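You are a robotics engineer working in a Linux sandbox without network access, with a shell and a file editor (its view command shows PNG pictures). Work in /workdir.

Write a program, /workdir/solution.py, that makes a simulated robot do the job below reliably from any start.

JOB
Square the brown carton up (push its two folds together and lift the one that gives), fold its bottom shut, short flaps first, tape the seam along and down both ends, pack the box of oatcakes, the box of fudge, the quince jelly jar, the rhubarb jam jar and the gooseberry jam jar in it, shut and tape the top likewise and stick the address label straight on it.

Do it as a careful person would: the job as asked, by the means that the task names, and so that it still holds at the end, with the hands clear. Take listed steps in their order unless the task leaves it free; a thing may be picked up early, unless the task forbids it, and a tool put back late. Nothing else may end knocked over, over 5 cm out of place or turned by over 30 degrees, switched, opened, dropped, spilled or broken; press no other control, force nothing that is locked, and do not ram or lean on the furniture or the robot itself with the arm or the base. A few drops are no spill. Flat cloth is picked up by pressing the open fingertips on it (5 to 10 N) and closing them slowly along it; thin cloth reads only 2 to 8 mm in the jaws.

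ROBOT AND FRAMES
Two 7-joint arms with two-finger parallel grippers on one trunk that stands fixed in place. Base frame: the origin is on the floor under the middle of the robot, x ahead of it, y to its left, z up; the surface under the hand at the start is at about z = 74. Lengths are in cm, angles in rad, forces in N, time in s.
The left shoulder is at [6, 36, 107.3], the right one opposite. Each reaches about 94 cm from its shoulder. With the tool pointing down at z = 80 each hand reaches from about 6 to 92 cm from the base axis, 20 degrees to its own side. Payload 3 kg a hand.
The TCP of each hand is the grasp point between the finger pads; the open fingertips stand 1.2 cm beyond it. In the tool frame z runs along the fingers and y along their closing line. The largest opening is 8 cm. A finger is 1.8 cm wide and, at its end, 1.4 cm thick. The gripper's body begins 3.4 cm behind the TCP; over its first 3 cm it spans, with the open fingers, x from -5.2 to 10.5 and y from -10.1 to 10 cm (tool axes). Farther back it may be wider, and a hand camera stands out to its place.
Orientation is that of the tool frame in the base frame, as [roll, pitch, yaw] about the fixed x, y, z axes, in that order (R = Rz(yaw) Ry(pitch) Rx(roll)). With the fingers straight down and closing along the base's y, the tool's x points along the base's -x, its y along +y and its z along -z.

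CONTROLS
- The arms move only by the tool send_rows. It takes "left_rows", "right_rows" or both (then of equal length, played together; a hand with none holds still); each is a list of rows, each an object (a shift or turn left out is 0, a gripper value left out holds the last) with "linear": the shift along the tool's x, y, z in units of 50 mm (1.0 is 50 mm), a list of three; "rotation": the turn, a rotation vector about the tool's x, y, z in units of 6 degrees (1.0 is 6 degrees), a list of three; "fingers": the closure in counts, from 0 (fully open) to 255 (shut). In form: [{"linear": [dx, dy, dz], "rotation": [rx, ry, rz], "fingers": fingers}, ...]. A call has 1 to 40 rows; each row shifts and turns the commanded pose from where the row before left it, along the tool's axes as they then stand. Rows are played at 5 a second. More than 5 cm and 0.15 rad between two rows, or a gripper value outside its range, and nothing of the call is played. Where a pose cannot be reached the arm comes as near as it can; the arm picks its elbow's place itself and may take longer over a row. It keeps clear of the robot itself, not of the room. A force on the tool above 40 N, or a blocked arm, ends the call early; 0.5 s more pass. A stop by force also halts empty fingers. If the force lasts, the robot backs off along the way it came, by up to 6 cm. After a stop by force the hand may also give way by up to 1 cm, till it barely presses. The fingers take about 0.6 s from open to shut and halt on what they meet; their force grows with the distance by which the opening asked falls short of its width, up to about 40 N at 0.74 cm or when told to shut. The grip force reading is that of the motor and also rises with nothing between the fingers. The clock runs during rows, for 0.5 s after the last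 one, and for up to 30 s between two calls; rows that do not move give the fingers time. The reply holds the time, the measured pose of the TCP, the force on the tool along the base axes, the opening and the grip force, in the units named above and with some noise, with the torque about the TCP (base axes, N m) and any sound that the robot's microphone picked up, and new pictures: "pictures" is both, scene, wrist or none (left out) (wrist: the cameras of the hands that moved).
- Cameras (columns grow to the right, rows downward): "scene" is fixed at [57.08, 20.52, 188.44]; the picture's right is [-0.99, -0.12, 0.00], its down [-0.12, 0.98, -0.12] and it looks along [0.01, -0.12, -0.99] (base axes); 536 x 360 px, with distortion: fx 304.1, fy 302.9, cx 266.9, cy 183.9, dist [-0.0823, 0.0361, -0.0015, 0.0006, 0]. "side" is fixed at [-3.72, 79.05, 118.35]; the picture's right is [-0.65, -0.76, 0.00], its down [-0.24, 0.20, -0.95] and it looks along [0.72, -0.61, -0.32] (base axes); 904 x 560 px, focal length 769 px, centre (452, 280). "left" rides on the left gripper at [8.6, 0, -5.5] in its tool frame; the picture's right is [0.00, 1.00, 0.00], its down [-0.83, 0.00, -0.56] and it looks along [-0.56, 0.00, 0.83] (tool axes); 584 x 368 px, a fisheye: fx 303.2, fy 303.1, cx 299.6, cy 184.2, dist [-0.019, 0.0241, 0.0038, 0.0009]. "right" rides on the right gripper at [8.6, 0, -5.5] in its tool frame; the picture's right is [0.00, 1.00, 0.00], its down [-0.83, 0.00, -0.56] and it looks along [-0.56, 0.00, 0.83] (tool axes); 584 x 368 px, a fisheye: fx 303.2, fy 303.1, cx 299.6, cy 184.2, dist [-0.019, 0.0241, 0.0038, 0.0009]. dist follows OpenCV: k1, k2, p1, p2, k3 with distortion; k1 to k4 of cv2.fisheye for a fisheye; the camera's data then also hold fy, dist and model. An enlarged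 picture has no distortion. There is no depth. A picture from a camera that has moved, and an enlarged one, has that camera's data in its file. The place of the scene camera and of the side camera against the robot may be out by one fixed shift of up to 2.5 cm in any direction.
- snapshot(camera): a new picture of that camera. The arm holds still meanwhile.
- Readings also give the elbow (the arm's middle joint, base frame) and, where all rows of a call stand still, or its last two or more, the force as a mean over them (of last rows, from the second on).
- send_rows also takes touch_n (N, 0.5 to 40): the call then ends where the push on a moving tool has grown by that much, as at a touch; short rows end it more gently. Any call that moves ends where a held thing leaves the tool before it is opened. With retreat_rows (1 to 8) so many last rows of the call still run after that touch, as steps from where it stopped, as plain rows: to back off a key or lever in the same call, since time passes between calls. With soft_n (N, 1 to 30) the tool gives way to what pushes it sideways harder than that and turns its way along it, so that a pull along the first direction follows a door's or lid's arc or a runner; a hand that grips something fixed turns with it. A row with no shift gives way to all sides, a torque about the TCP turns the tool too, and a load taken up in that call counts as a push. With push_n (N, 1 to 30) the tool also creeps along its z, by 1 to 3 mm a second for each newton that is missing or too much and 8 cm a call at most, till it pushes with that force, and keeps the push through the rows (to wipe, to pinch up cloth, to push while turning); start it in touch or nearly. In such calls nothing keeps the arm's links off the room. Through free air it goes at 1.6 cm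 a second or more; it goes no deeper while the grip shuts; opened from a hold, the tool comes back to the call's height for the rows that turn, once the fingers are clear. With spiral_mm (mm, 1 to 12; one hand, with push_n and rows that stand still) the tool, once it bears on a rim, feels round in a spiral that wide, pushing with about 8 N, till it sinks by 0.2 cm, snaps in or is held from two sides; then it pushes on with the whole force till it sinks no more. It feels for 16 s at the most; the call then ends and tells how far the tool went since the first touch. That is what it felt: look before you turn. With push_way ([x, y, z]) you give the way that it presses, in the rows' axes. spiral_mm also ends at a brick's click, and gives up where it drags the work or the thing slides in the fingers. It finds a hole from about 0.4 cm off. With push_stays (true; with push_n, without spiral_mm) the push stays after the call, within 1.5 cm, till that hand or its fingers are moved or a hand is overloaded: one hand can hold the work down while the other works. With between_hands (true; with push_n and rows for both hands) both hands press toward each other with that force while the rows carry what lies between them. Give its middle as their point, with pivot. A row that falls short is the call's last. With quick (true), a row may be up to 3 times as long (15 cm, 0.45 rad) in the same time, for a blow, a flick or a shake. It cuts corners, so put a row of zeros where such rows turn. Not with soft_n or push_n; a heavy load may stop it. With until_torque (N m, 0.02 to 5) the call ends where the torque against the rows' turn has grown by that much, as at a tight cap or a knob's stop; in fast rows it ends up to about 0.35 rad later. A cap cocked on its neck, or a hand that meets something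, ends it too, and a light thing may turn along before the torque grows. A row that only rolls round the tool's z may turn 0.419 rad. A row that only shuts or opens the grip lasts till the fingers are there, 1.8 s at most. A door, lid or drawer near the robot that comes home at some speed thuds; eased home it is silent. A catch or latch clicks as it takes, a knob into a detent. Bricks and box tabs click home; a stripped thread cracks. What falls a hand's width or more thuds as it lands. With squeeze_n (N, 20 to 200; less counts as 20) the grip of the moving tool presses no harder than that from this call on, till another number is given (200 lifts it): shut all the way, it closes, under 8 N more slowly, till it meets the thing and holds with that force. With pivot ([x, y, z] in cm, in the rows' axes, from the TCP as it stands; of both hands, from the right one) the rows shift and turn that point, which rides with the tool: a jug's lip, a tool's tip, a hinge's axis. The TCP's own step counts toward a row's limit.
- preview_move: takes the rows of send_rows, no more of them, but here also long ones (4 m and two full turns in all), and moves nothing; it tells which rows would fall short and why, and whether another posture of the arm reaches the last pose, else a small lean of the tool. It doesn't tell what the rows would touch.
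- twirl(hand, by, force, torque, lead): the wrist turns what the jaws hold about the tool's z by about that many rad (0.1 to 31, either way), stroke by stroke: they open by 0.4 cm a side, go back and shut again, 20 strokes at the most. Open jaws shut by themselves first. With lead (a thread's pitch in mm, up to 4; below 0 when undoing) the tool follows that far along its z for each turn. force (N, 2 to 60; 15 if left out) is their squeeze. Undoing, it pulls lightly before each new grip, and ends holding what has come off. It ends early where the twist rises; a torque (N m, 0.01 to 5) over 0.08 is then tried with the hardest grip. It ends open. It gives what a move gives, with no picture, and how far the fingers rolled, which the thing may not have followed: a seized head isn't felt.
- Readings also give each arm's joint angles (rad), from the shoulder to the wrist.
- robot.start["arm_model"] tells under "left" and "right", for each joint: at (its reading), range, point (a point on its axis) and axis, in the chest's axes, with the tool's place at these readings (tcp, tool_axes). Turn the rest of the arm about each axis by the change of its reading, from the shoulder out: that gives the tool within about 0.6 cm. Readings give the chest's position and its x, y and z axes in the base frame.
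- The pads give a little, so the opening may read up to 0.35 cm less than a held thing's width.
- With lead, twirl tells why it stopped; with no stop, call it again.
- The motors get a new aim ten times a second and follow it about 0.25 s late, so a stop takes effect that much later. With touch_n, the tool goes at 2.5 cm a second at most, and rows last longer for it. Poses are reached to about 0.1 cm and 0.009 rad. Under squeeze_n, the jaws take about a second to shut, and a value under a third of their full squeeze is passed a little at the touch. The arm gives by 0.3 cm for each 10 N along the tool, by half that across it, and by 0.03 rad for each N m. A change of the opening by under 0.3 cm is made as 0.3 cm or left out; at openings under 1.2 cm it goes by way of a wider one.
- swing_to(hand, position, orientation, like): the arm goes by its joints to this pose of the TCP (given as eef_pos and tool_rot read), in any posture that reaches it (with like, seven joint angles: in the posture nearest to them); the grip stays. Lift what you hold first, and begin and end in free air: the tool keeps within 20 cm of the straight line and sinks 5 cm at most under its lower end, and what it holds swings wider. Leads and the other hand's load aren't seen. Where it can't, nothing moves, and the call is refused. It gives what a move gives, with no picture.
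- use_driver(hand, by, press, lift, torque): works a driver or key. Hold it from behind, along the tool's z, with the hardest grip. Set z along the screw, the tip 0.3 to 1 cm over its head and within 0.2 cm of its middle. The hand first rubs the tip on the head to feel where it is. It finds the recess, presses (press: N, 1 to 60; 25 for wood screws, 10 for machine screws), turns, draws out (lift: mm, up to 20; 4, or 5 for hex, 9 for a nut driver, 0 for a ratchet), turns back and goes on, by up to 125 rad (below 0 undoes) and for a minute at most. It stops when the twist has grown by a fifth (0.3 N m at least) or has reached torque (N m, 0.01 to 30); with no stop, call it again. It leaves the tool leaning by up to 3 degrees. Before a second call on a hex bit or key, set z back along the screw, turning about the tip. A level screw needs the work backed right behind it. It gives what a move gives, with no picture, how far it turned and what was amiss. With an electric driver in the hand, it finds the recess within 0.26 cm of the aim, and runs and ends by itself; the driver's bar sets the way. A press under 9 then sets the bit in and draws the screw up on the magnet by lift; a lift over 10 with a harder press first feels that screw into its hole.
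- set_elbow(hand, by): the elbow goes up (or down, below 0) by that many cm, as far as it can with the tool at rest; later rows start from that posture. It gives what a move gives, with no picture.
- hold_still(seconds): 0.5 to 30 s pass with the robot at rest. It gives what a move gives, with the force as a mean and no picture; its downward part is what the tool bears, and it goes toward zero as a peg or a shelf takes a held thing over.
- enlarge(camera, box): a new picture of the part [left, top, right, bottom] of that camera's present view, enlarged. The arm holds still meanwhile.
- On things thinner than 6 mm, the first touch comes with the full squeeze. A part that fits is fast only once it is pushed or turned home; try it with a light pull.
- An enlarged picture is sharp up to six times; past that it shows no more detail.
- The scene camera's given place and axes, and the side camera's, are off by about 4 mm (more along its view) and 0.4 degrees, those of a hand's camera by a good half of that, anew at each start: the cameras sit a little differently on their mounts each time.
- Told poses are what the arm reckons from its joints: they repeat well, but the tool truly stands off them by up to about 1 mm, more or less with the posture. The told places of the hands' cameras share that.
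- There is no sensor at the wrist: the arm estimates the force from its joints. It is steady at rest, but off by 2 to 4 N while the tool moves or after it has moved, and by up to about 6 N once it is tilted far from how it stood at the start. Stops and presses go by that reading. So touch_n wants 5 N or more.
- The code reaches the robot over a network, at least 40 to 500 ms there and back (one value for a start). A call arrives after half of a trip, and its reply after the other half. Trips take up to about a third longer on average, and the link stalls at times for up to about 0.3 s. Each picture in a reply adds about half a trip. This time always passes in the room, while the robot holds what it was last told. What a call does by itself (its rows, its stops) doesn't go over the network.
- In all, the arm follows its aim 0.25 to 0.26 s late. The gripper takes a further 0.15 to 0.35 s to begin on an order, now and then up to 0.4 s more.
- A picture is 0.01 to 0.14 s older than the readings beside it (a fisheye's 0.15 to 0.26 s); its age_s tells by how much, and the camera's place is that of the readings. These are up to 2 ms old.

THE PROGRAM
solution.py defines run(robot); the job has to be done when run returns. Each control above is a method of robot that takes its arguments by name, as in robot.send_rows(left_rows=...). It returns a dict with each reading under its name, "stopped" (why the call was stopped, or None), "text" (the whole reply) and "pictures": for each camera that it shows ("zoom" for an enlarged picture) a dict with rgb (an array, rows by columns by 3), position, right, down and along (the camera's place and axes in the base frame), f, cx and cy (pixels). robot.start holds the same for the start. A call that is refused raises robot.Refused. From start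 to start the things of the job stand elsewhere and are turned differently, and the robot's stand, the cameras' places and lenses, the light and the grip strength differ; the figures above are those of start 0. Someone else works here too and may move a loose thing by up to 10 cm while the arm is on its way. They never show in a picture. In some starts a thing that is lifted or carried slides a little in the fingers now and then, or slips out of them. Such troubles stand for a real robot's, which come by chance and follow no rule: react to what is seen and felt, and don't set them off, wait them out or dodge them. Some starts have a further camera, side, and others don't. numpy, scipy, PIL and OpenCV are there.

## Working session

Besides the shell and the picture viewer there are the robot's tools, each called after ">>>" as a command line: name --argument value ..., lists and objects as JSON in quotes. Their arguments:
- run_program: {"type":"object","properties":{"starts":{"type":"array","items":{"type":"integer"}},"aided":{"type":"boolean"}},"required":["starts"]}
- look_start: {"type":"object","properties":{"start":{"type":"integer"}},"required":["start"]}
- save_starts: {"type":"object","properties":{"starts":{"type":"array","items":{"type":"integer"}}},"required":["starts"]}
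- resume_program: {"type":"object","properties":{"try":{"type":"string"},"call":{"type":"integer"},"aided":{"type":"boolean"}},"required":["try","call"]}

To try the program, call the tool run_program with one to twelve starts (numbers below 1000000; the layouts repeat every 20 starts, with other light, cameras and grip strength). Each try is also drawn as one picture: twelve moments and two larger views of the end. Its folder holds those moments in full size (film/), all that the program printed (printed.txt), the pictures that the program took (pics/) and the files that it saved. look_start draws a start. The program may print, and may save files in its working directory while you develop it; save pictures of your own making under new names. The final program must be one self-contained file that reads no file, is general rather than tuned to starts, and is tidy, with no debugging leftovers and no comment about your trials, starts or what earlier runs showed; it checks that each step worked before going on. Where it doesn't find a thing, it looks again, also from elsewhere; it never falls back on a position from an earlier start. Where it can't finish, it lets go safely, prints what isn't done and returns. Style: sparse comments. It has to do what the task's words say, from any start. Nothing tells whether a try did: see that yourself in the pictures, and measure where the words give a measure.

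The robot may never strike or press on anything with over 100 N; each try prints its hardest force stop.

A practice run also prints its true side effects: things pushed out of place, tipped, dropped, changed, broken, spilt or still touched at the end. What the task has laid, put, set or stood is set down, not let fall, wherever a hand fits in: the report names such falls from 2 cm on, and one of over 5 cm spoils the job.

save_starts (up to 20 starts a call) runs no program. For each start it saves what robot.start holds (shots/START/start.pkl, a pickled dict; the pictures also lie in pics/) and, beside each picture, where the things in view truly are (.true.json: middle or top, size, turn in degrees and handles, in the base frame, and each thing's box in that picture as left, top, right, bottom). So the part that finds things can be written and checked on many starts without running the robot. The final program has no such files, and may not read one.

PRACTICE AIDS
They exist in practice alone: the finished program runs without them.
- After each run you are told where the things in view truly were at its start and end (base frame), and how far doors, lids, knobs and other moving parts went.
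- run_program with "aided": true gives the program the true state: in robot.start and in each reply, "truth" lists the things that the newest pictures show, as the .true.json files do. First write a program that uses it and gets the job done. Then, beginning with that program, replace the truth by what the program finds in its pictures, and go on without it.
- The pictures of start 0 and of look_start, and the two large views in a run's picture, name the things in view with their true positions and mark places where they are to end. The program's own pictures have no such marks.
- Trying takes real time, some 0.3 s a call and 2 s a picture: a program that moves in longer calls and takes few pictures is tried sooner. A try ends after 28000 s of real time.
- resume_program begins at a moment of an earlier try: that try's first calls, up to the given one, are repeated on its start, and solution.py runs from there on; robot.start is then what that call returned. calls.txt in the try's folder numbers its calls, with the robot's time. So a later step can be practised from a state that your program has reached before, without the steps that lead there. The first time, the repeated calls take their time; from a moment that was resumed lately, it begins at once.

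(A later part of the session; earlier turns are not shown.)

>>> run_program --starts '[101,106,112,117]' --aided true

```text
start 101: the program ran to its end; ended at 254 s after 152 calls; force stops 0; side effects: parcel fudge was dropped, not set down; parcel oatcakes was dropped, not set down; picture: runs/080_start101/film.png
truly, at the start (base frame, cm): brown carton middle [45.9, 12.6, 74.2], turned -91.0 degrees; box of oatcakes middle [54.0, 37.0, 77.4], turned -143.0 degrees; brown carton inside top [41.7, 12.7, 81.3], turned -91.0 degrees; box of fudge middle [43.1, 39.8, 77.1], turned -143.0 degrees; quince jelly jar middle [44.2, 54.1, 77.5], turned -143.0 degrees; rhubarb jam jar middle [37.6, 47.9, 77.5], turned -143.0 degrees; gooseberry jam jar middle [49.6, 46.9, 77.5], turned -143.0 degrees; address label middle [49.3, -38.8, 81.5], turned -99.0 degrees; brown carton back top flap middle [53.9, -1.6, 75.1], turned to 0.0 degrees (shut 90.0, open 0.0); brown carton back wall middle [45.5, -1.4, 75.1], turned to 178.0 degrees (shut 90.0, open 0.0); brown carton front top flap middle [54.2, 12.4, 74.2], turned to 0.0 degrees (shut 90.0, open 0.0); brown carton left top flap middle [53.9, 15.4, 74.8], turned to 0.0 degrees (shut 90.0, open 0.0); brown carton left wall middle [45.9, 15.6, 74.8], turned to 2.0 degrees (shut 90.0, open 0.0); brown carton back bottom flap middle [37.1, -1.1, 75.1], turned to 0.0 degrees (shut 90.0, open 0.0); brown carton right bottom flap middle [37.4, -4.2, 74.4], turned to -0.0 degrees (shut 90.0, open 0.0); carton leaflet middle [75.7, 7.0, 87.3], turned -91.0 degrees
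truly, at the end (base frame, cm): brown carton middle [45.9, 12.6, 74.2], turned -92.0 degrees; box of oatcakes middle [41.4, 4.1, 78.2], turned -90.0 degrees; brown carton inside top [41.7, 12.7, 81.3], turned -92.0 degrees; box of fudge middle [49.3, 3.7, 78.0], turned 179.0 degrees; quince jelly jar middle [43.8, 53.9, 76.8], turned -82.0 degrees; rhubarb jam jar middle [37.5, 48.0, 76.8], turned -81.0 degrees; gooseberry jam jar middle [47.5, 48.0, 76.8], turned -42.0 degrees; address label middle [49.3, -38.8, 81.5], turned -99.0 degrees; preserves tray middle [46.4, 43.8, 74.5], turned -143.0 degrees; red tape gun middle [47.5, -24.3, 76.9], turned 0.0 degrees; label feeder middle [51.9, -39.2, 77.7], turned -99.0 degrees; brown carton right top flap middle [53.4, -4.6, 74.4], turned to 0.0 degrees (shut 90.0, open 0.0); brown carton right wall middle [45.4, -4.4, 74.4], turned to 2.0 degrees (shut 90.0, open 0.0); brown carton back top flap middle [53.9, -1.6, 75.0], turned to 0.2 degrees (shut 90.0, open 0.0); brown carton back wall middle [45.5, -1.4, 75.1], turned to 178.0 degrees (shut 90.0, open 0.0); brown carton right bottom flap middle [37.5, -4.2, 74.4], turned to 0.0 degrees (shut 90.0, open 0.0)
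truly, parts that move: brown carton back top flap turns from 90 (shut) to 0 (open) degrees: 0 at the start, 0 to 0.2 on the way, 0.2 at the end; brown carton back wall turns from 90 (shut) to 0 (open) degrees: 178 at the start, 178 to 178 on the way, 178 at the end; brown carton front top flap turns from 90 (shut) to 0 (open) degrees: 0 at the start, 0 to 0 on the way, 0 at the end; brown carton left top flap turns from 90 (shut) to 0 (open) degrees: 0 at the start, 0 to 0 on the way, -0 at the end; brown carton left wall turns from 90 (shut) to 0 (open) degrees: 2 at the start, 2 to 2 on the way, 2 at the end; brown carton back bottom flap turns from 90 (shut) to 0 (open) degrees: 0 at the start, 0 to 0 on the way, 0 at the end; brown carton right bottom flap turns from 90 (shut) to 0 (open) degrees: -0 at the start, -0 to -0 on the way, 0 at the end; brown carton left bottom flap turns from 90 (shut) to 0 (open) degrees: 0 at the start, 0 to 0 on the way, -0 at the end

start 106: the program ran to its end; ended at 264 s after 158 calls; force stops 0; side effects: parcel oatcakes was dropped, not set down; picture: runs/080_start106/film.png
truly, at the start (base frame, cm): brown carton middle [64.8, 3.3, 74.2], turned -100.0 degrees; box of oatcakes middle [76.0, 37.4, 77.4], turned -81.0 degrees; brown carton inside top [60.6, 4.1, 81.3], turned -100.0 degrees; box of fudge middle [68.5, 29.1, 77.1], turned -81.0 degrees; quince jelly jar middle [56.4, 36.7, 77.5], turned -81.0 degrees; rhubarb jam jar middle [58.9, 28.0, 77.5], turned -81.0 degrees; gooseberry jam jar middle [65.3, 38.2, 77.5], turned -80.0 degrees; address label middle [61.3, -45.9, 81.5], turned -86.0 degrees; brown carton back bottom flap middle [54.0, -8.9, 75.1], turned to 0.0 degrees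 (shut 90.0, open 0.0); brown carton right bottom flap middle [53.8, -12.0, 74.4], turned to -0.0 degrees (shut 90.0, open 0.0); brown carton back wall middle [62.2, -10.5, 75.1], turned to 178.0 degrees (shut 90.0, open 0.0); brown carton front bottom flap middle [56.5, 4.8, 74.2], turned to 0.0 degrees (shut 90.0, open 0.0); brown carton right wall middle [61.7, -13.4, 74.4], turned to 2.0 degrees (shut 90.0, open 0.0); brown carton left bottom flap middle [57.5, 7.7, 74.8], turned to 0.0 degrees (shut 90.0, open 0.0); brown carton left wall middle [65.3, 6.3, 74.8], turned to 2.0 degrees (shut 90.0, open 0.0); brown carton back top flap middle [70.5, -12.0, 75.1], turned to 0.0 degrees (shut 90.0, open 0.0)
truly, at the end (base frame, cm): brown carton middle [64.9, 3.2, 74.2], turned -101.0 degrees; box of oatcakes middle [75.2, 38.2, 77.4], turned -83.0 degrees; brown carton inside top [60.7, 4.0, 81.3], turned -101.0 degrees; box of fudge middle [67.4, -5.3, 78.0], turned 180.0 degrees; quince jelly jar middle [55.6, 37.0, 76.8], turned -91.0 degrees; rhubarb jam jar middle [58.5, 28.0, 76.8], turned -92.0 degrees; gooseberry jam jar middle [65.6, 38.7, 76.8], turned -46.0 degrees; address label middle [61.3, -45.9, 81.5], turned -86.0 degrees; preserves tray middle [66.5, 33.8, 74.5], turned -81.0 degrees; red tape gun middle [60.6, -30.4, 76.9], turned 0.0 degrees; label feeder middle [63.9, -45.7, 77.7], turned -86.0 degrees; brown carton right wall middle [61.7, -13.5, 74.4], turned to 2.0 degrees (shut 90.0, open 0.0); brown carton back top flap middle [70.5, -12.1, 75.0], turned to 0.3 degrees (shut 90.0, open 0.0); brown carton back wall middle [62.3, -10.5, 75.1], turned to 178.0 degrees (shut 90.0, open 0.0); brown carton right bottom flap middle [53.9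, -12.0, 74.4], turned to -0.0 degrees (shut 90.0, open 0.0); brown carton back bottom flap middle [54.1, -9.0, 75.1], turned to 0.0 degrees (shut 90.0, open 0.0)
truly, parts that move: brown carton back bottom flap turns from 90 (shut) to 0 (open) degrees: 0 at the start, 0 to 0 on the way, 0 at the end; brown carton right bottom flap turns from 90 (shut) to 0 (open) degrees: -0 at the start, -0 to -0 on the way, -0 at the end; brown carton back wall turns from 90 (shut) to 0 (open) degrees: 178 at the start, 178 to 178 on the way, 178 at the end; brown carton front bottom flap turns from 90 (shut) to 0 (open) degrees: 0 at the start, 0 to 0 on the way, 0 at the end; brown carton right wall turns from 90 (shut) to 0 (open) degrees: 2 at the start, 2 to 2 on the way, 2 at the end; brown carton left bottom flap turns from 90 (shut) to 0 (open) degrees: 0 at the start, 0 to 0 on the way, -0 at the end; brown carton left wall turns from 90 (shut) to 0 (open) degrees: 2 at the start, 2 to 2 on the way, 2 at the end; brown carton back top flap turns from 90 (shut) to 0 (open) degrees: 0 at the start, 0 to 0.3 on the way, 0.3 at the end

start 112: the program ran to its end; ended at 263 s after 155 calls; force stops 0; side effects: parcel fudge was dropped, not set down; parcel oatcakes was dropped, not set down; picture: runs/080_start112/film.png
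truly, at the start (base frame, cm): brown carton middle [46.3, 13.9, 74.2], turned -74.0 degrees; box of oatcakes middle [61.1, 41.3, 77.4], turned -119.0 degrees; brown carton inside top [42.2, 12.7, 81.3], turned -74.0 degrees; box of fudge middle [50.0, 39.6, 77.1], turned -119.0 degrees; quince jelly jar middle [45.3, 53.1, 77.5], turned -119.0 degrees; rhubarb jam jar middle [41.8, 44.8, 77.5], turned -119.0 degrees; gooseberry jam jar middle [53.2, 48.7, 77.5], turned -119.0 degrees; address label middle [51.2, -42.0, 81.5], turned -73.0 degrees; brown carton back bottom flap middle [42.1, -1.9, 75.1], turned to 0.0 degrees (shut 90.0, open 0.0); brown carton front bottom flap middle [38.2, 11.6, 74.2], turned to 0.0 degrees (shut 90.0, open 0.0); brown carton left bottom flap middle [37.8, 14.6, 74.8], turned to 0.0 degrees (shut 90.0, open 0.0); brown carton back wall middle [50.2, 0.5, 75.1], turned to 178.0 degrees (shut 90.0, open 0.0); brown carton left wall middle [45.4, 16.8, 74.8], turned to 2.0 degrees (shut 90.0, open 0.0); brown carton right bottom flap middle [43.3, -4.6, 74.4], turned to -0.0 degrees (shut 90.0, open 0.0); brown carton right wall middle [51.0, -2.4, 74.4], turned to 2.0 degrees (shut 90.0, open 0.0); brown carton back top flap middle [58.2, 2.8, 75.1], turned to 0.0 degrees (shut 90.0, open 0.0)
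truly, at the end (base frame, cm): brown carton middle [46.3, 13.9, 74.2], turned -74.0 degrees; box of oatcakes middle [44.1, 5.7, 78.2], turned -90.0 degrees; brown carton inside top [42.2, 12.7, 81.3], turned -74.0 degrees; box of fudge middle [52.1, 5.0, 78.0], turned -180.0 degrees; quince jelly jar middle [45.5, 49.8, 76.8], turned -95.0 degrees; rhubarb jam jar middle [42.0, 42.8, 76.8], turned -104.0 degrees; gooseberry jam jar middle [57.3, 42.6, 76.8], turned 127.0 degrees; address label middle [51.2, -42.0, 81.5], turned -73.0 degrees; preserves tray middle [51.4, 44.5, 74.5], turned -119.0 degrees; red tape gun middle [52.4, -25.1, 76.9], turned 0.0 degrees; label feeder middle [53.7, -41.3, 77.7], turned -73.0 degrees; brown carton left top flap middle [53.1, 19.0, 74.8], turned to 0.0 degrees (shut 90.0, open 0.0); brown carton right wall middle [51.0, -2.4, 74.4], turned to 2.0 degrees (shut 90.0, open 0.0); brown carton front top flap middle [54.3, 16.2, 74.2], turned to 0.0 degrees (shut 90.0, open 0.0); brown carton right bottom flap middle [43.3, -4.6, 74.4], turned to -0.0 degrees (shut 90.0, open 0.0); brown carton right top flap middle [58.7, -0.2, 74.4], turned to -0.0 degrees (shut 90.0, open 0.0)
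truly, parts that move: brown carton back bottom flap turns from 90 (shut) to 0 (open) degrees: 0 at the start, 0 to 0 on the way, 0 at the end; brown carton front bottom flap turns from 90 (shut) to 0 (open) degrees: 0 at the start, 0 to 0 on the way, 0 at the end; brown carton left bottom flap turns from 90 (shut) to 0 (open) degrees: 0 at the start, 0 to 0 on the way, 0 at the end; brown carton back wall turns from 90 (shut) to 0 (open) degrees: 178 at the start, 178 to 178 on the way, 178 at the end; brown carton left wall turns from 90 (shut) to 0 (open) degrees: 2 at the start, 2 to 2 on the way, 2 at the end; brown carton right bottom flap turns from 90 (shut) to 0 (open) degrees: -0 at the start, -0 to -0 on the way, -0 at the end; brown carton right wall turns from 90 (shut) to 0 (open) degrees: 2 at the start, 2 to 2 on the way, 2 at the end; brown carton back top flap turns from 90 (shut) to 0 (open) degrees: 0 at the start, 0 to 0 on the way, 0 at the end

start 117: the program ran to its end; ended at 293 s after 152 calls; force stops 0; side effects: parcel oatcakes was dropped, not set down; parcel fudge was dropped, not set down; picture: runs/080_start117/film.png
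truly, at the start (base frame, cm): brown carton middle [53.5, 10.9, 74.2], turned -100.0 degrees; box of oatcakes middle [63.8, 38.3, 77.4], turned -86.0 degrees; brown carton inside top [49.3, 11.6, 81.3], turned -100.0 degrees; box of fudge middle [55.6, 30.6, 77.1], turned -86.0 degrees; quince jelly jar middle [44.2, 39.2, 77.5], turned -86.0 degrees; rhubarb jam jar middle [45.9, 30.3, 77.5], turned -86.0 degrees; gooseberry jam jar middle [53.1, 39.9, 77.5], turned -85.0 degrees; address label middle [52.2, -46.8, 81.5], turned -77.0 degrees; brown carton back wall middle [51.1, -2.9, 75.1], turned to 178.0 degrees (shut 90.0, open 0.0); brown carton back top flap middle [59.4, -4.3, 75.1], turned to 0.0 degrees (shut 90.0, open 0.0); brown carton right bottom flap middle [42.7, -4.5, 74.4], turned to -0.0 degrees (shut 90.0, open 0.0); brown carton back bottom flap middle [42.9, -1.5, 75.1], turned to 0.0 degrees (shut 90.0, open 0.0); preserves tray middle [54.0, 35.5, 74.5], turned -86.0 degrees; red tape gun middle [58.5, -29.7, 76.9], turned 0.0 degrees; brown carton front top flap middle [61.7, 9.5, 74.2], turned to 0.0 degrees (shut 90.0, open 0.0); brown carton front bottom flap middle [45.2, 12.3, 74.2], turned to 0.0 degrees (shut 90.0, open 0.0)
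truly, at the end (base frame, cm): brown carton middle [53.5, 10.9, 74.2], turned -100.0 degrees; box of oatcakes middle [48.3, 2.4, 78.2], turned -91.0 degrees; brown carton inside top [49.3, 11.6, 81.3], turned -100.0 degrees; box of fudge middle [56.4, 1.7, 78.0], turned -180.0 degrees; quince jelly jar middle [43.3, 40.0, 76.8], turned -91.0 degrees; rhubarb jam jar middle [45.3, 30.4, 76.8], turned -91.0 degrees; gooseberry jam jar middle [53.4, 39.9, 76.8], turned -44.0 degrees; address label middle [52.2, -46.8, 81.5], turned -77.0 degrees; preserves tray middle [54.0, 35.5, 74.5], turned -86.0 degrees; red tape gun middle [58.5, -29.7, 76.9], turned 0.0 degrees; label feeder middle [54.8, -46.2, 77.7], turned -77.0 degrees; brown carton left bottom flap middle [46.1, 15.2, 74.8], turned to 0.0 degrees (shut 90.0, open 0.0); brown carton right top flap middle [58.5, -7.2, 74.4], turned to 0.0 degrees (shut 90.0, open 0.0); brown carton left wall middle [54.0, 13.9, 74.8], turned to 2.0 degrees (shut 90.0, open 0.0); brown carton back top flap middle [59.4, -4.3, 75.0], turned to 0.3 degrees (shut 90.0, open 0.0); brown carton left top flap middle [61.8, 12.6, 74.8], turned to 0.0 degrees (shut 90.0, open 0.0)
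truly, parts that move: brown carton back wall turns from 90 (shut) to 0 (open) degrees: 178 at the start, 178 to 178 on the way, 178 at the end; brown carton back top flap turns from 90 (shut) to 0 (open) degrees: 0 at the start, 0 to 0.3 on the way, 0.3 at the end; brown carton right bottom flap turns from 90 (shut) to 0 (open) degrees: -0 at the start, -0 to -0 on the way, -0 at the end; brown carton back bottom flap turns from 90 (shut) to 0 (open) degrees: 0 at the start, 0 to 0 on the way, 0 at the end; brown carton front top flap turns from 90 (shut) to 0 (open) degrees: 0 at the start, 0 to 0 on the way, 0 at the end; brown carton front bottom flap turns from 90 (shut) to 0 (open) degrees: 0 at the start, 0 to 0 on the way, 0 at the end; brown carton left wall turns from 90 (shut) to 0 (open) degrees: 2 at the start, 2 to 2 on the way, 2 at the end; brown carton left bottom flap turns from 90 (shut) to 0 (open) degrees: 0 at the start, 0 to 0 on the way, 0 at the end
```

```bash
cd /workdir && wc -l src/*.py && ls runs | tail -8
```

```text
  259 src/core.py
 1044 src/job.py
  413 src/sight.py
 1716 total
078_start63
078_start69
078_start79
079_start54
080_start101
080_start106
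080_start112
080_start117
```

```bash
cd /workdir && grep -n "^def \|^class \|    def " src/*.py
```

```text
src/core.py:19:class Trouble(Exception):
src/core.py:23:class Astray(Trouble):
src/core.py:27:def vec(*values):
src/core.py:31:def unit(v):
src/core.py:35:def sin(angle):
src/core.py:39:def cos(angle):
src/core.py:43:def way(heading):
src/core.py:47:def heading_of(axes):
src/core.py:51:def wrap(angle, period=360):
src/core.py:55:def turned(vector):
src/core.py:59:def rotvec(matrix):
src/core.py:63:def rot(axis, angle):
src/core.py:67:def frame(z, x):
src/core.py:73:def leaning(out, tilt=0.0):
src/core.py:78:def placed(point, axes, spot, opening=None):
src/core.py:83:class Chain:
src/core.py:86:    def __init__(self, model, chest):
src/core.py:96:    def forward(self, q):
src/core.py:105:    def solve(self, position, axes, q):
src/core.py:120:    def wrist(self, position, axes):
src/core.py:124:    def posture(self, position, axes):
src/core.py:132:class Arms:
src/core.py:135:    def __init__(self, robot):
src/core.py:142:    def pose(self, hand):
src/core.py:146:    def force(self, hand):
src/core.py:149:    def width(self, hand):
src/core.py:152:    def note(self, reply):
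src/core.py:159:    def astray(self, hand):
src/core.py:163:    def within_reach(self, hand, pose):
src/core.py:171:    def rows(self, paths, step, turn):
src/core.py:191:    def move(self, paths, step=3.5, turn=0.14, **options):
src/core.py:210:    def go(self, hand, *poses, **options):
src/core.py:213:    def shifted(self, hand, shift, opening=None):
src/core.py:216:    def grip(self, hand, opening, **options):
src/core.py:220:    def try_swing(self, hand, position, axes):
src/core.py:231:    def swing(self, hand, pose):
src/core.py:245:    def unwind(self, hand):
src/core.py:251:    def rise(self, *hands):
src/job.py:23:def rectangle(x0, x1, y0, y1):
src/job.py:29:def headroom(points, axes, skyline):
src/job.py:35:class Job:
src/job.py:36:    def __init__(self, robot):
src/job.py:49:    def along(self):
src/job.py:53:    def left(self):
src/job.py:56:    def at(self, x, y, z):
src/job.py:59:    def out(self, hand):
src/job.py:62:    def ready(self, *hands, side=13.0, height=114.0, tilt=12.0):
src/job.py:68:    def aside(self, hand, side=24):
src/job.py:71:    def both(self, pose, values, **options):
src/job.py:74:    def release(self, hand, opening):
src/job.py:78:    def lower_and_release(self, hand):
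src/job.py:84:    def holds(self, hand):
src/job.py:87:    def let_go(self):
src/job.py:104:    def persist(self, step, tries=7):
src/job.py:115:    def look(self, *hands, fingers=False):
src/job.py:127:    def survey(self):
src/job.py:130:        def lookout(hand, x, y):
src/job.py:159:    def calibrate(self):
src/job.py:172:    def place_carton(self, values):
src/job.py:175:    def fit_carton(self, views, shape, forms, spreads, wide):
src/job.py:184:    def see(self, *states, hands=tuple(SIDE)):
src/job.py:195:    def lying(self):
src/job.py:198:    def standing(self, level, *forms):
src/job.py:200:        def shape(corner, *flaps):
src/job.py:204:    def see_flaps(self, level, *forms, hands=tuple(SIDE)):
src/job.py:210:    def room_to_square(self):
src/job.py:233:    def slide_flat(self, target):
src/job.py:236:        def press(hand, share, height):
src/job.py:246:    def push_folds(self):
src/job.py:251:        def finger(hand, y, z, tilt):
src/job.py:254:        def push(hand, angle, clear=0, rise=0):
src/job.py:270:    def square_up(self):
src/job.py:284:    def work_spot(self):
src/job.py:293:    def pinch_flap(self):
src/job.py:299:    def tip_up(self):
src/job.py:304:        def hold(middle, heading, pitch, back=0, opening=None):
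src/job.py:322:    def carry_to_spot(self, level):
src/job.py:329:        def hold(share, height, opening=None):
src/job.py:345:    def in_place(self, slack):
src/job.py:348:    def realign(self, level):
src/job.py:350:        def squeeze(hand, share, gap, height=0):
src/job.py:361:    def stand_bottom_up(self):
src/job.py:375:    def flap_axes(out, angle):
src/job.py:379:    def edge_press(self, hinge, out, angle, tilt, depth, axes=None, opening=4.2):
src/job.py:389:    def face_push(self, hinge, out, angle, tilt):
src/job.py:393:    def crease_short_flap(self, level, end, start):
src/job.py:398:        def press(angle, depth):
src/job.py:406:    def fold_long_flaps(self, level, start):
src/job.py:411:        def fold(hand, angles):
src/job.py:417:        def begin(hand, last):
src/job.py:429:        def pin(x, y, height, heading, tilt=45, roll=0):
src/job.py:448:    def hold_seam(self, level):
src/job.py:450:        def pin(height):
src/job.py:455:    def pin(self, point, heading, tilt, opening, roll=0):
src/job.py:459:    def shut(self, level):
src/job.py:490:    def check_shut(self, level):
src/job.py:499:    def gun_grip(pose, height=0.0, opening=None):
src/job.py:502:    def gun_axes(self, lean):
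src/job.py:506:    def holding(self, roller, axes, hold=None):
src/job.py:511:    def gun_arc(self, pose, first, last):
src/job.py:523:    def see_hold(self):
src/job.py:531:    def take_gun(self):
src/job.py:553:    def return_gun(self):
src/job.py:564:    def skyline(self, level):
src/job.py:573:    def clear_axes(self, points, choices, skyline, least=0.2):
src/job.py:577:        def reached(axes):
src/job.py:584:    def drag_gun(self, origin, gun, skyline):
src/job.py:610:    def rehang_gun(self, origin, gun, skyline):
src/job.py:646:        def lay(angle, pitch):
src/job.py:657:    def locate_gun(self, level):
src/job.py:679:    def fetch_gun(self, level):
src/job.py:691:    def tape(self, level):
src/job.py:696:        def gun(x, z, lean, y=0):
src/job.py:699:        def near_end(z, give):
src/job.py:703:        def steady(height):
src/job.py:706:        def press(pose, give, most):
src/job.py:716:        def withdraw():
src/job.py:760:    def taped(self, level):
src/job.py:766:        def past_end(hand, height):
src/job.py:777:    def seal(self, level):
src/job.py:791:    def lay_down(self):
src/job.py:793:        def squeeze(hand, pitch, gap, height):
src/job.py:805:    def stand_upright(self):
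src/job.py:808:        def hold(middle, pitch, back=0, opening=None):
src/job.py:824:    def turn_over(self):
src/job.py:843:    def splay(self):
src/job.py:845:        def push(hand, angle, clear=0, rise=0):
src/job.py:853:    def pick(self, item, final, pitch, offset):
src/job.py:857:        def inside():
src/job.py:860:        def hand(height, opening=None, crosswise=False):
src/job.py:896:    def set_down(self, pose):
src/job.py:902:    def put_in(self, item, x, y, heading, pitch=0.0, offset=0.0):
src/job.py:906:        def hand(y, z, opening=None):
src/job.py:938:    def pack(self):
src/job.py:955:    def pinch(point, along, pitch, opening=None):
src/job.py:960:    def take_label(self):
src/job.py:969:        def hand(x, z, opening=None, pitch=57):
src/job.py:986:    def lay_label(self):
src/job.py:990:        def hand(angle, pitch, back=0, opening=None):
src/job.py:1003:    def press_label(self):
src/job.py:1013:    def label_carton(self):
src/job.py:1027:    def steps(self):
src/job.py:1035:def run(robot):
src/sight.py:6:def ramp(value, start, end):
src/sight.py:10:def blur(image, sigma):
src/sight.py:14:class View:
src/sight.py:18:    def __init__(self, picture, cast=(0.0, 0.0), fingers=False):
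src/sight.py:30:    def project(self, points):
src/sight.py:34:    def ground(self, layer, height):
src/sight.py:40:    def outline(self, solids, last=1):
src/sight.py:51:    def hide(self, solids):
src/sight.py:57:    def stripe(self, point, across):
src/sight.py:67:    def hue(self, angle, spread, least, full):
src/sight.py:72:    def table(self):
src/sight.py:75:    def card(self):
src/sight.py:78:    def red(self):
src/sight.py:81:    def vivid(self):
src/sight.py:84:    def deep_red(self):
src/sight.py:87:    def gold(self):
src/sight.py:90:    def leaf(self):
src/sight.py:93:    def purple(self):
src/sight.py:96:    def blue(self):
src/sight.py:99:    def paper(self):
src/sight.py:105:def overlay(views, colour, height):
src/sight.py:111:def table_cast(picture):
src/sight.py:121:def table_edge(views):
src/sight.py:129:def block(low, high):
src/sight.py:133:def drum(radius, bottom, top, x=0.0, y=0.0):
src/sight.py:137:def join(*shapes):
src/sight.py:142:def posed(shape, x, y, heading, z=0.0):
src/sight.py:147:def carton_shape(corner, upper, lower):
src/sight.py:166:def lying_shape(corner):
src/sight.py:171:class Fit:
src/sight.py:174:    def __init__(self, views, colour, shape, guesses, spreads, scales=(0, 5, 2), stiff=0.0):
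src/sight.py:187:            def merit(values):
src/sight.py:194:    def contrast(view, colour, scale):
src/sight.py:199:    def outline(view, solids):
src/sight.py:202:    def score(self, layers, values):
src/sight.py:207:    def climb(self, merit, basis):
src/sight.py:221:    def measure(self):
src/sight.py:233:def within(point, reach):
src/sight.py:237:def seek(layer, size, allowed, fit, good):
src/sight.py:252:def find_flat(views, allowed):
src/sight.py:255:    def fit(x, y):
src/sight.py:269:def find_gun(views, allowed):
src/sight.py:270:    def fit(x, y):
src/sight.py:276:class GunFit(Fit):
src/sight.py:279:    def __init__(self, views, *rest):
src/sight.py:283:    def score(self, layers, values):
src/sight.py:289:    def outline(view, solids):
src/sight.py:294:def fallen_gun(x, y, heading, slope, roll, lift):
src/sight.py:300:def find_fallen_gun(views, allowed):
src/sight.py:301:    def shape(*values):
src/sight.py:305:    def fit(x, y):
src/sight.py:316:def handle_in_grip(view):
src/sight.py:321:    def ray(row):
src/sight.py:340:def find_label(views, allowed, height=LABEL_HEIGHT):
src/sight.py:341:    def fit(x, y):
src/sight.py:350:class Item:
src/sight.py:353:    def __init__(self, name, tint, height, length=None):
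src/sight.py:357:    def shape(self, extent):
src/sight.py:363:    def colour(self, view):
src/sight.py:372:    def find(self, views, allowed, floor=74.4):
src/sight.py:373:        def fit(x, y):
src/sight.py:383:def the_items():
src/sight.py:389:def footprint(solids, margin=0.0):
src/sight.py:396:def distances(cells):
src/sight.py:400:def lookup(layer, points):
src/sight.py:405:def occupied(views, edge, carton):
src/sight.py:407:    def shows(colour):
src/sight.py:410:    def solid(cells):
```

```bash
cd /workdir && cat src/core.py
```

```text
"""Erect, tape, pack, close and label a carton with two arms. Lengths in cm, angles in degrees."""
import math
from collections import Counter
from contextlib import suppress
from itertools import product

import cv2
import numpy as np
from scipy.spatial.transform import Rotation

X, Y, Z = np.eye(3)
SIDE = {"left": 1, "right": -1}
TABLE = 74.0
OPEN, SHUT = 8.0, 0.0
WRIST, REACH = 21.0, 78.8  # from the wrist to the TCP, and at most to the shoulder
DESCENT = 2.2  # per row at most, which keeps an unforeseen contact mild


class Trouble(Exception):
    """A step did not work."""


class Astray(Trouble):
    """A hand did not get where it was sent."""


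def vec(*values):
    return np.array(values, float)


def unit(v):
    return np.asarray(v, float) / np.linalg.norm(v)


def sin(angle):
    return math.sin(math.radians(angle))


def cos(angle):
    return math.cos(math.radians(angle))


def way(heading):
    return vec(cos(heading), sin(heading), 0)


def heading_of(axes):
    return math.degrees(math.atan2(axes[1, 0], axes[0, 0]))


def wrap(angle, period=360):
    return (angle + period / 2) % period - period / 2


def turned(vector):
    return Rotation.from_rotvec(vector).as_matrix()


def rotvec(matrix):
    return Rotation.from_matrix(matrix).as_rotvec()


def rot(axis, angle):
    return turned(unit(axis) * math.radians(angle))


def frame(z, x):
    z = unit(z)
    x = unit(x - z * (x @ z))
    return np.column_stack([x, np.cross(z, x), z])


def leaning(out, tilt=0.0):
    """Tool axes: fingers down, camera towards `out`, the wrist leaning that way by `tilt`."""
    return frame(-Z * cos(tilt) - out * sin(tilt), out * cos(tilt) - Z * sin(tilt))


def placed(point, axes, spot, opening=None):
    """The pose that puts `spot` (tool frame) at `point`."""
    return point - axes @ spot, axes, opening


class Chain:
    """Kinematics of one arm, used to choose postures that are far from the joint limits."""

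    def __init__(self, model, chest):
        self.rest = vec(*model["at"])
        self.low, self.high = np.array(model["range"]).T
        self.points = np.array(model["point"]) + chest
        self.axes = np.array([unit(a) for a in model["axis"]])
        self.tcp = vec(*model["tcp"]) + chest
        u, _, v = np.linalg.svd(np.array(model["tool_axes"]).T)
        self.tool = u @ v
        self.skew = [np.cross(np.eye(3), a) for a in self.axes]

    def forward(self, q):
        turn, shift = np.eye(3), np.zeros(3)
        points, axes = np.empty((7, 3)), np.empty((7, 3))
        for i, (angle, k) in enumerate(zip(q - self.rest, self.skew)):
            points[i], axes[i] = turn @ self.points[i] + shift, turn @ self.axes[i]
            turn = turn @ (np.eye(3) + math.sin(angle) * k + (1 - math.cos(angle)) * k @ k)
            shift = points[i] - turn @ self.points[i]
        return turn @ self.tcp + shift, turn @ self.tool, points, axes

    def solve(self, position, axes, q):
        middle, half = (self.low + self.high) / 2, (self.high - self.low) / 2
        for i in range(60):
            p, r, points, joints = self.forward(q)
            miss = np.r_[(position - p) / 30, rotvec(axes @ r.T)]
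            jacobian = np.r_[np.cross(joints, p - points).T / 30, joints.T]
            inverse = jacobian.T @ np.linalg.inv(jacobian @ jacobian.T + 1e-3 * np.eye(6))
            change = inverse @ miss
            if i < 48:
                strain = ((q - middle) / half) ** 5
                strain[2] += 0.15 * q[2]
                change -= 0.5 * (np.eye(7) - inverse @ jacobian) @ strain
            q = np.clip(q + change * min(1, 0.4 / (np.abs(change).max() + 1e-9)), self.low, self.high)
        return 100 * np.abs(miss).max() + (((q - middle) / half) ** 6).sum() / 6 + 0.075 * q[2] ** 2, q

    def wrist(self, position, axes):
        """From the shoulder to the wrist."""
        return position - WRIST * axes[:, 2] - self.points[1]

    def posture(self, position, axes):
        """How strained the arm is in a pose, and its elbow-up joint angles there."""
        wrist = self.wrist(position, axes)
        azimuth = math.atan2(wrist[1], wrist[0]) * np.sign(self.axes[0][2])
        seeds = [vec(azimuth, 0.2, 0, 2.2, j5, 1.0, j7) for j5, j7 in ((0, 0.5), (0, -2), (1.5, -1), (-1.5, -1))]
        return min((self.solve(position, axes, q) for q in seeds), key=lambda found: found[0])


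class Arms:
    """The robot's controls in terms of poses: (position, tool axes, opening or None)."""

    def __init__(self, robot):
        self.robot = robot
        self.state = robot.start
        self.heard = Counter()
        self.chains = {h: Chain(robot.start["arm_model"][h], vec(*robot.start["chest position"])) for h in SIDE}
        self.aim = {h: self.pose(h) for h in SIDE}

    def pose(self, hand):
        axes = Rotation.from_euler("xyz", self.state[hand + "_tool_rot"]).as_matrix()
        return vec(*self.state[hand + "_eef_pos"]), axes

    def force(self, hand):
        return vec(*self.state[hand + "_ft_force"])

    def width(self, hand):
        return self.state[hand + "_width"]

    def note(self, reply):
        self.state = reply
        for line in reply["text"].splitlines():
            if line.startswith("heard:"):
                self.heard.update(line[6:].replace(",", " ").split())
        return reply

    def astray(self, hand):
        (position, axes), (aimed, aimed_axes) = self.pose(hand), self.aim[hand]
        return np.linalg.norm(position - aimed) > 2.2 or np.linalg.norm(rotvec(axes.T @ aimed_axes)) > 0.15

    def within_reach(self, hand, pose):
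        """The pose, with the wrist leant towards the shoulder if the arm is too short for it."""
        position, axes, *rest = pose
        for _ in range(3):
            arm = self.chains[hand].wrist(position, axes)
            axes = turned(unit(np.cross(arm, Z)) * np.clip((np.linalg.norm(arm) - REACH) / WRIST, 0, 0.25)) @ axes
        return position, axes, *rest

    def rows(self, paths, step, turn):
        rows, trail = {h: [] for h in paths}, {h: [self.aim[h]] for h in paths}
        for poses in zip(*([self.within_reach(h, pose) for pose in paths[h]] for h in paths)):
            count = 1
            for hand, (position, axes, _) in zip(paths, poses):
                p, r = trail[hand][-1]
                need = max(np.linalg.norm(position - p) / step, (p - position)[2] / DESCENT, np.linalg.norm(rotvec(r.T @ axes)) / turn)
                count = max(count, math.ceil(need - 1e-6))
            for hand, (position, axes, opening) in zip(paths, poses):
                p, r = trail[hand][-1]
                shift, twist = (position - p) / count, rotvec(r.T @ axes) / count
                for _ in range(count):
                    row = {"linear": list(r.T @ shift / 5), "rotation": list(twist / math.radians(6))}
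                    if opening is not None:
                        row["fingers"] = int(round(255 * (1 - min(max(opening, 0), OPEN) / OPEN)))
                    p, r = p + shift, r @ turned(twist)
                    rows[hand].append(row)
                    trail[hand].append((p, r))
        return rows, trail

    def move(self, paths, step=3.5, turn=0.14, **options):
        """Go straight through the poses given for each hand. True if a touch ended the move."""
        rows, trail = self.rows(paths, step, turn)
        total = len(next(iter(rows.values())))
        for first in range(0, total, 40):
            reply = self.note(self.robot.send_rows(**{h + "_rows": rows[h][first:first + 40] for h in rows}, **options))
            if reply["stopped"]:
                for hand in paths:
                    self.aim[hand] = self.pose(hand)
                if "touch_n" in options and not any(w in reply["stopped"] for w in ("passed its limit", "left the tool")):
                    return True
                raise Trouble(reply["stopped"])
            for hand in paths:
                self.aim[hand] = trail[hand][min(first + 40, total)]
            if any(self.astray(hand) for hand in paths):
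                self.aim.update({hand: self.pose(hand) for hand in paths})
                raise Astray("a hand did not get where it was sent")
        return False

    def go(self, hand, *poses, **options):
        return self.move({hand: poses}, **options)

    def shifted(self, hand, shift, opening=None):
        return self.aim[hand][0] + shift, self.aim[hand][1], opening

    def grip(self, hand, opening, **options):
        self.go(hand, *[self.shifted(hand, 0, opening)] * 2, **options)
        return self.width(hand)

    def try_swing(self, hand, position, axes):
        try:
            reply = self.note(self.robot.swing_to(hand=hand, position=list(position), like=list(self.chains[hand].posture(position, axes)[1]),
                                                  orientation=list(Rotation.from_matrix(axes).as_euler("xyz"))))
        except self.robot.Refused:
            return False
        self.aim[hand] = self.pose(hand)
        if reply["stopped"]:
            raise Trouble(reply["stopped"])
        return True

    def swing(self, hand, pose):
        """A move through free air that also resets the arm's posture; by rows where the arm finds no such way."""
        position, axes = self.within_reach(hand, pose)[:2]
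        for share in (0.25, 0.35, 0.5, 0.7, 1):
            if self.try_swing(hand, position, axes):
                return
            p, r = self.aim[hand]
            try:
                self.go(hand, (p + (position - p) * share, r @ turned(rotvec(r.T @ axes) * share), None))
            except Astray:
                if share == 1:
                    raise
                self.unwind(hand)

    def unwind(self, hand):
        """Free an arm that is wound up against its joint limits."""
        with suppress(self.robot.Refused):
            self.note(self.robot.set_elbow(hand=hand, by=30))
        self.try_swing(hand, self.aim[hand][0] + Z * 3, self.aim[hand][1])

    def rise(self, *hands):
        for _ in range(3):
            low = [h for h in hands if self.aim[h][0][2] < 105]
            try:
                return low and self.move({h: [self.shifted(h, Z * (106 - self.aim[h][0][2]))] for h in low})
            except Astray:
                for hand in low:
                    if self.aim[hand][0][2] < 105:
                        self.unwind(hand)
```

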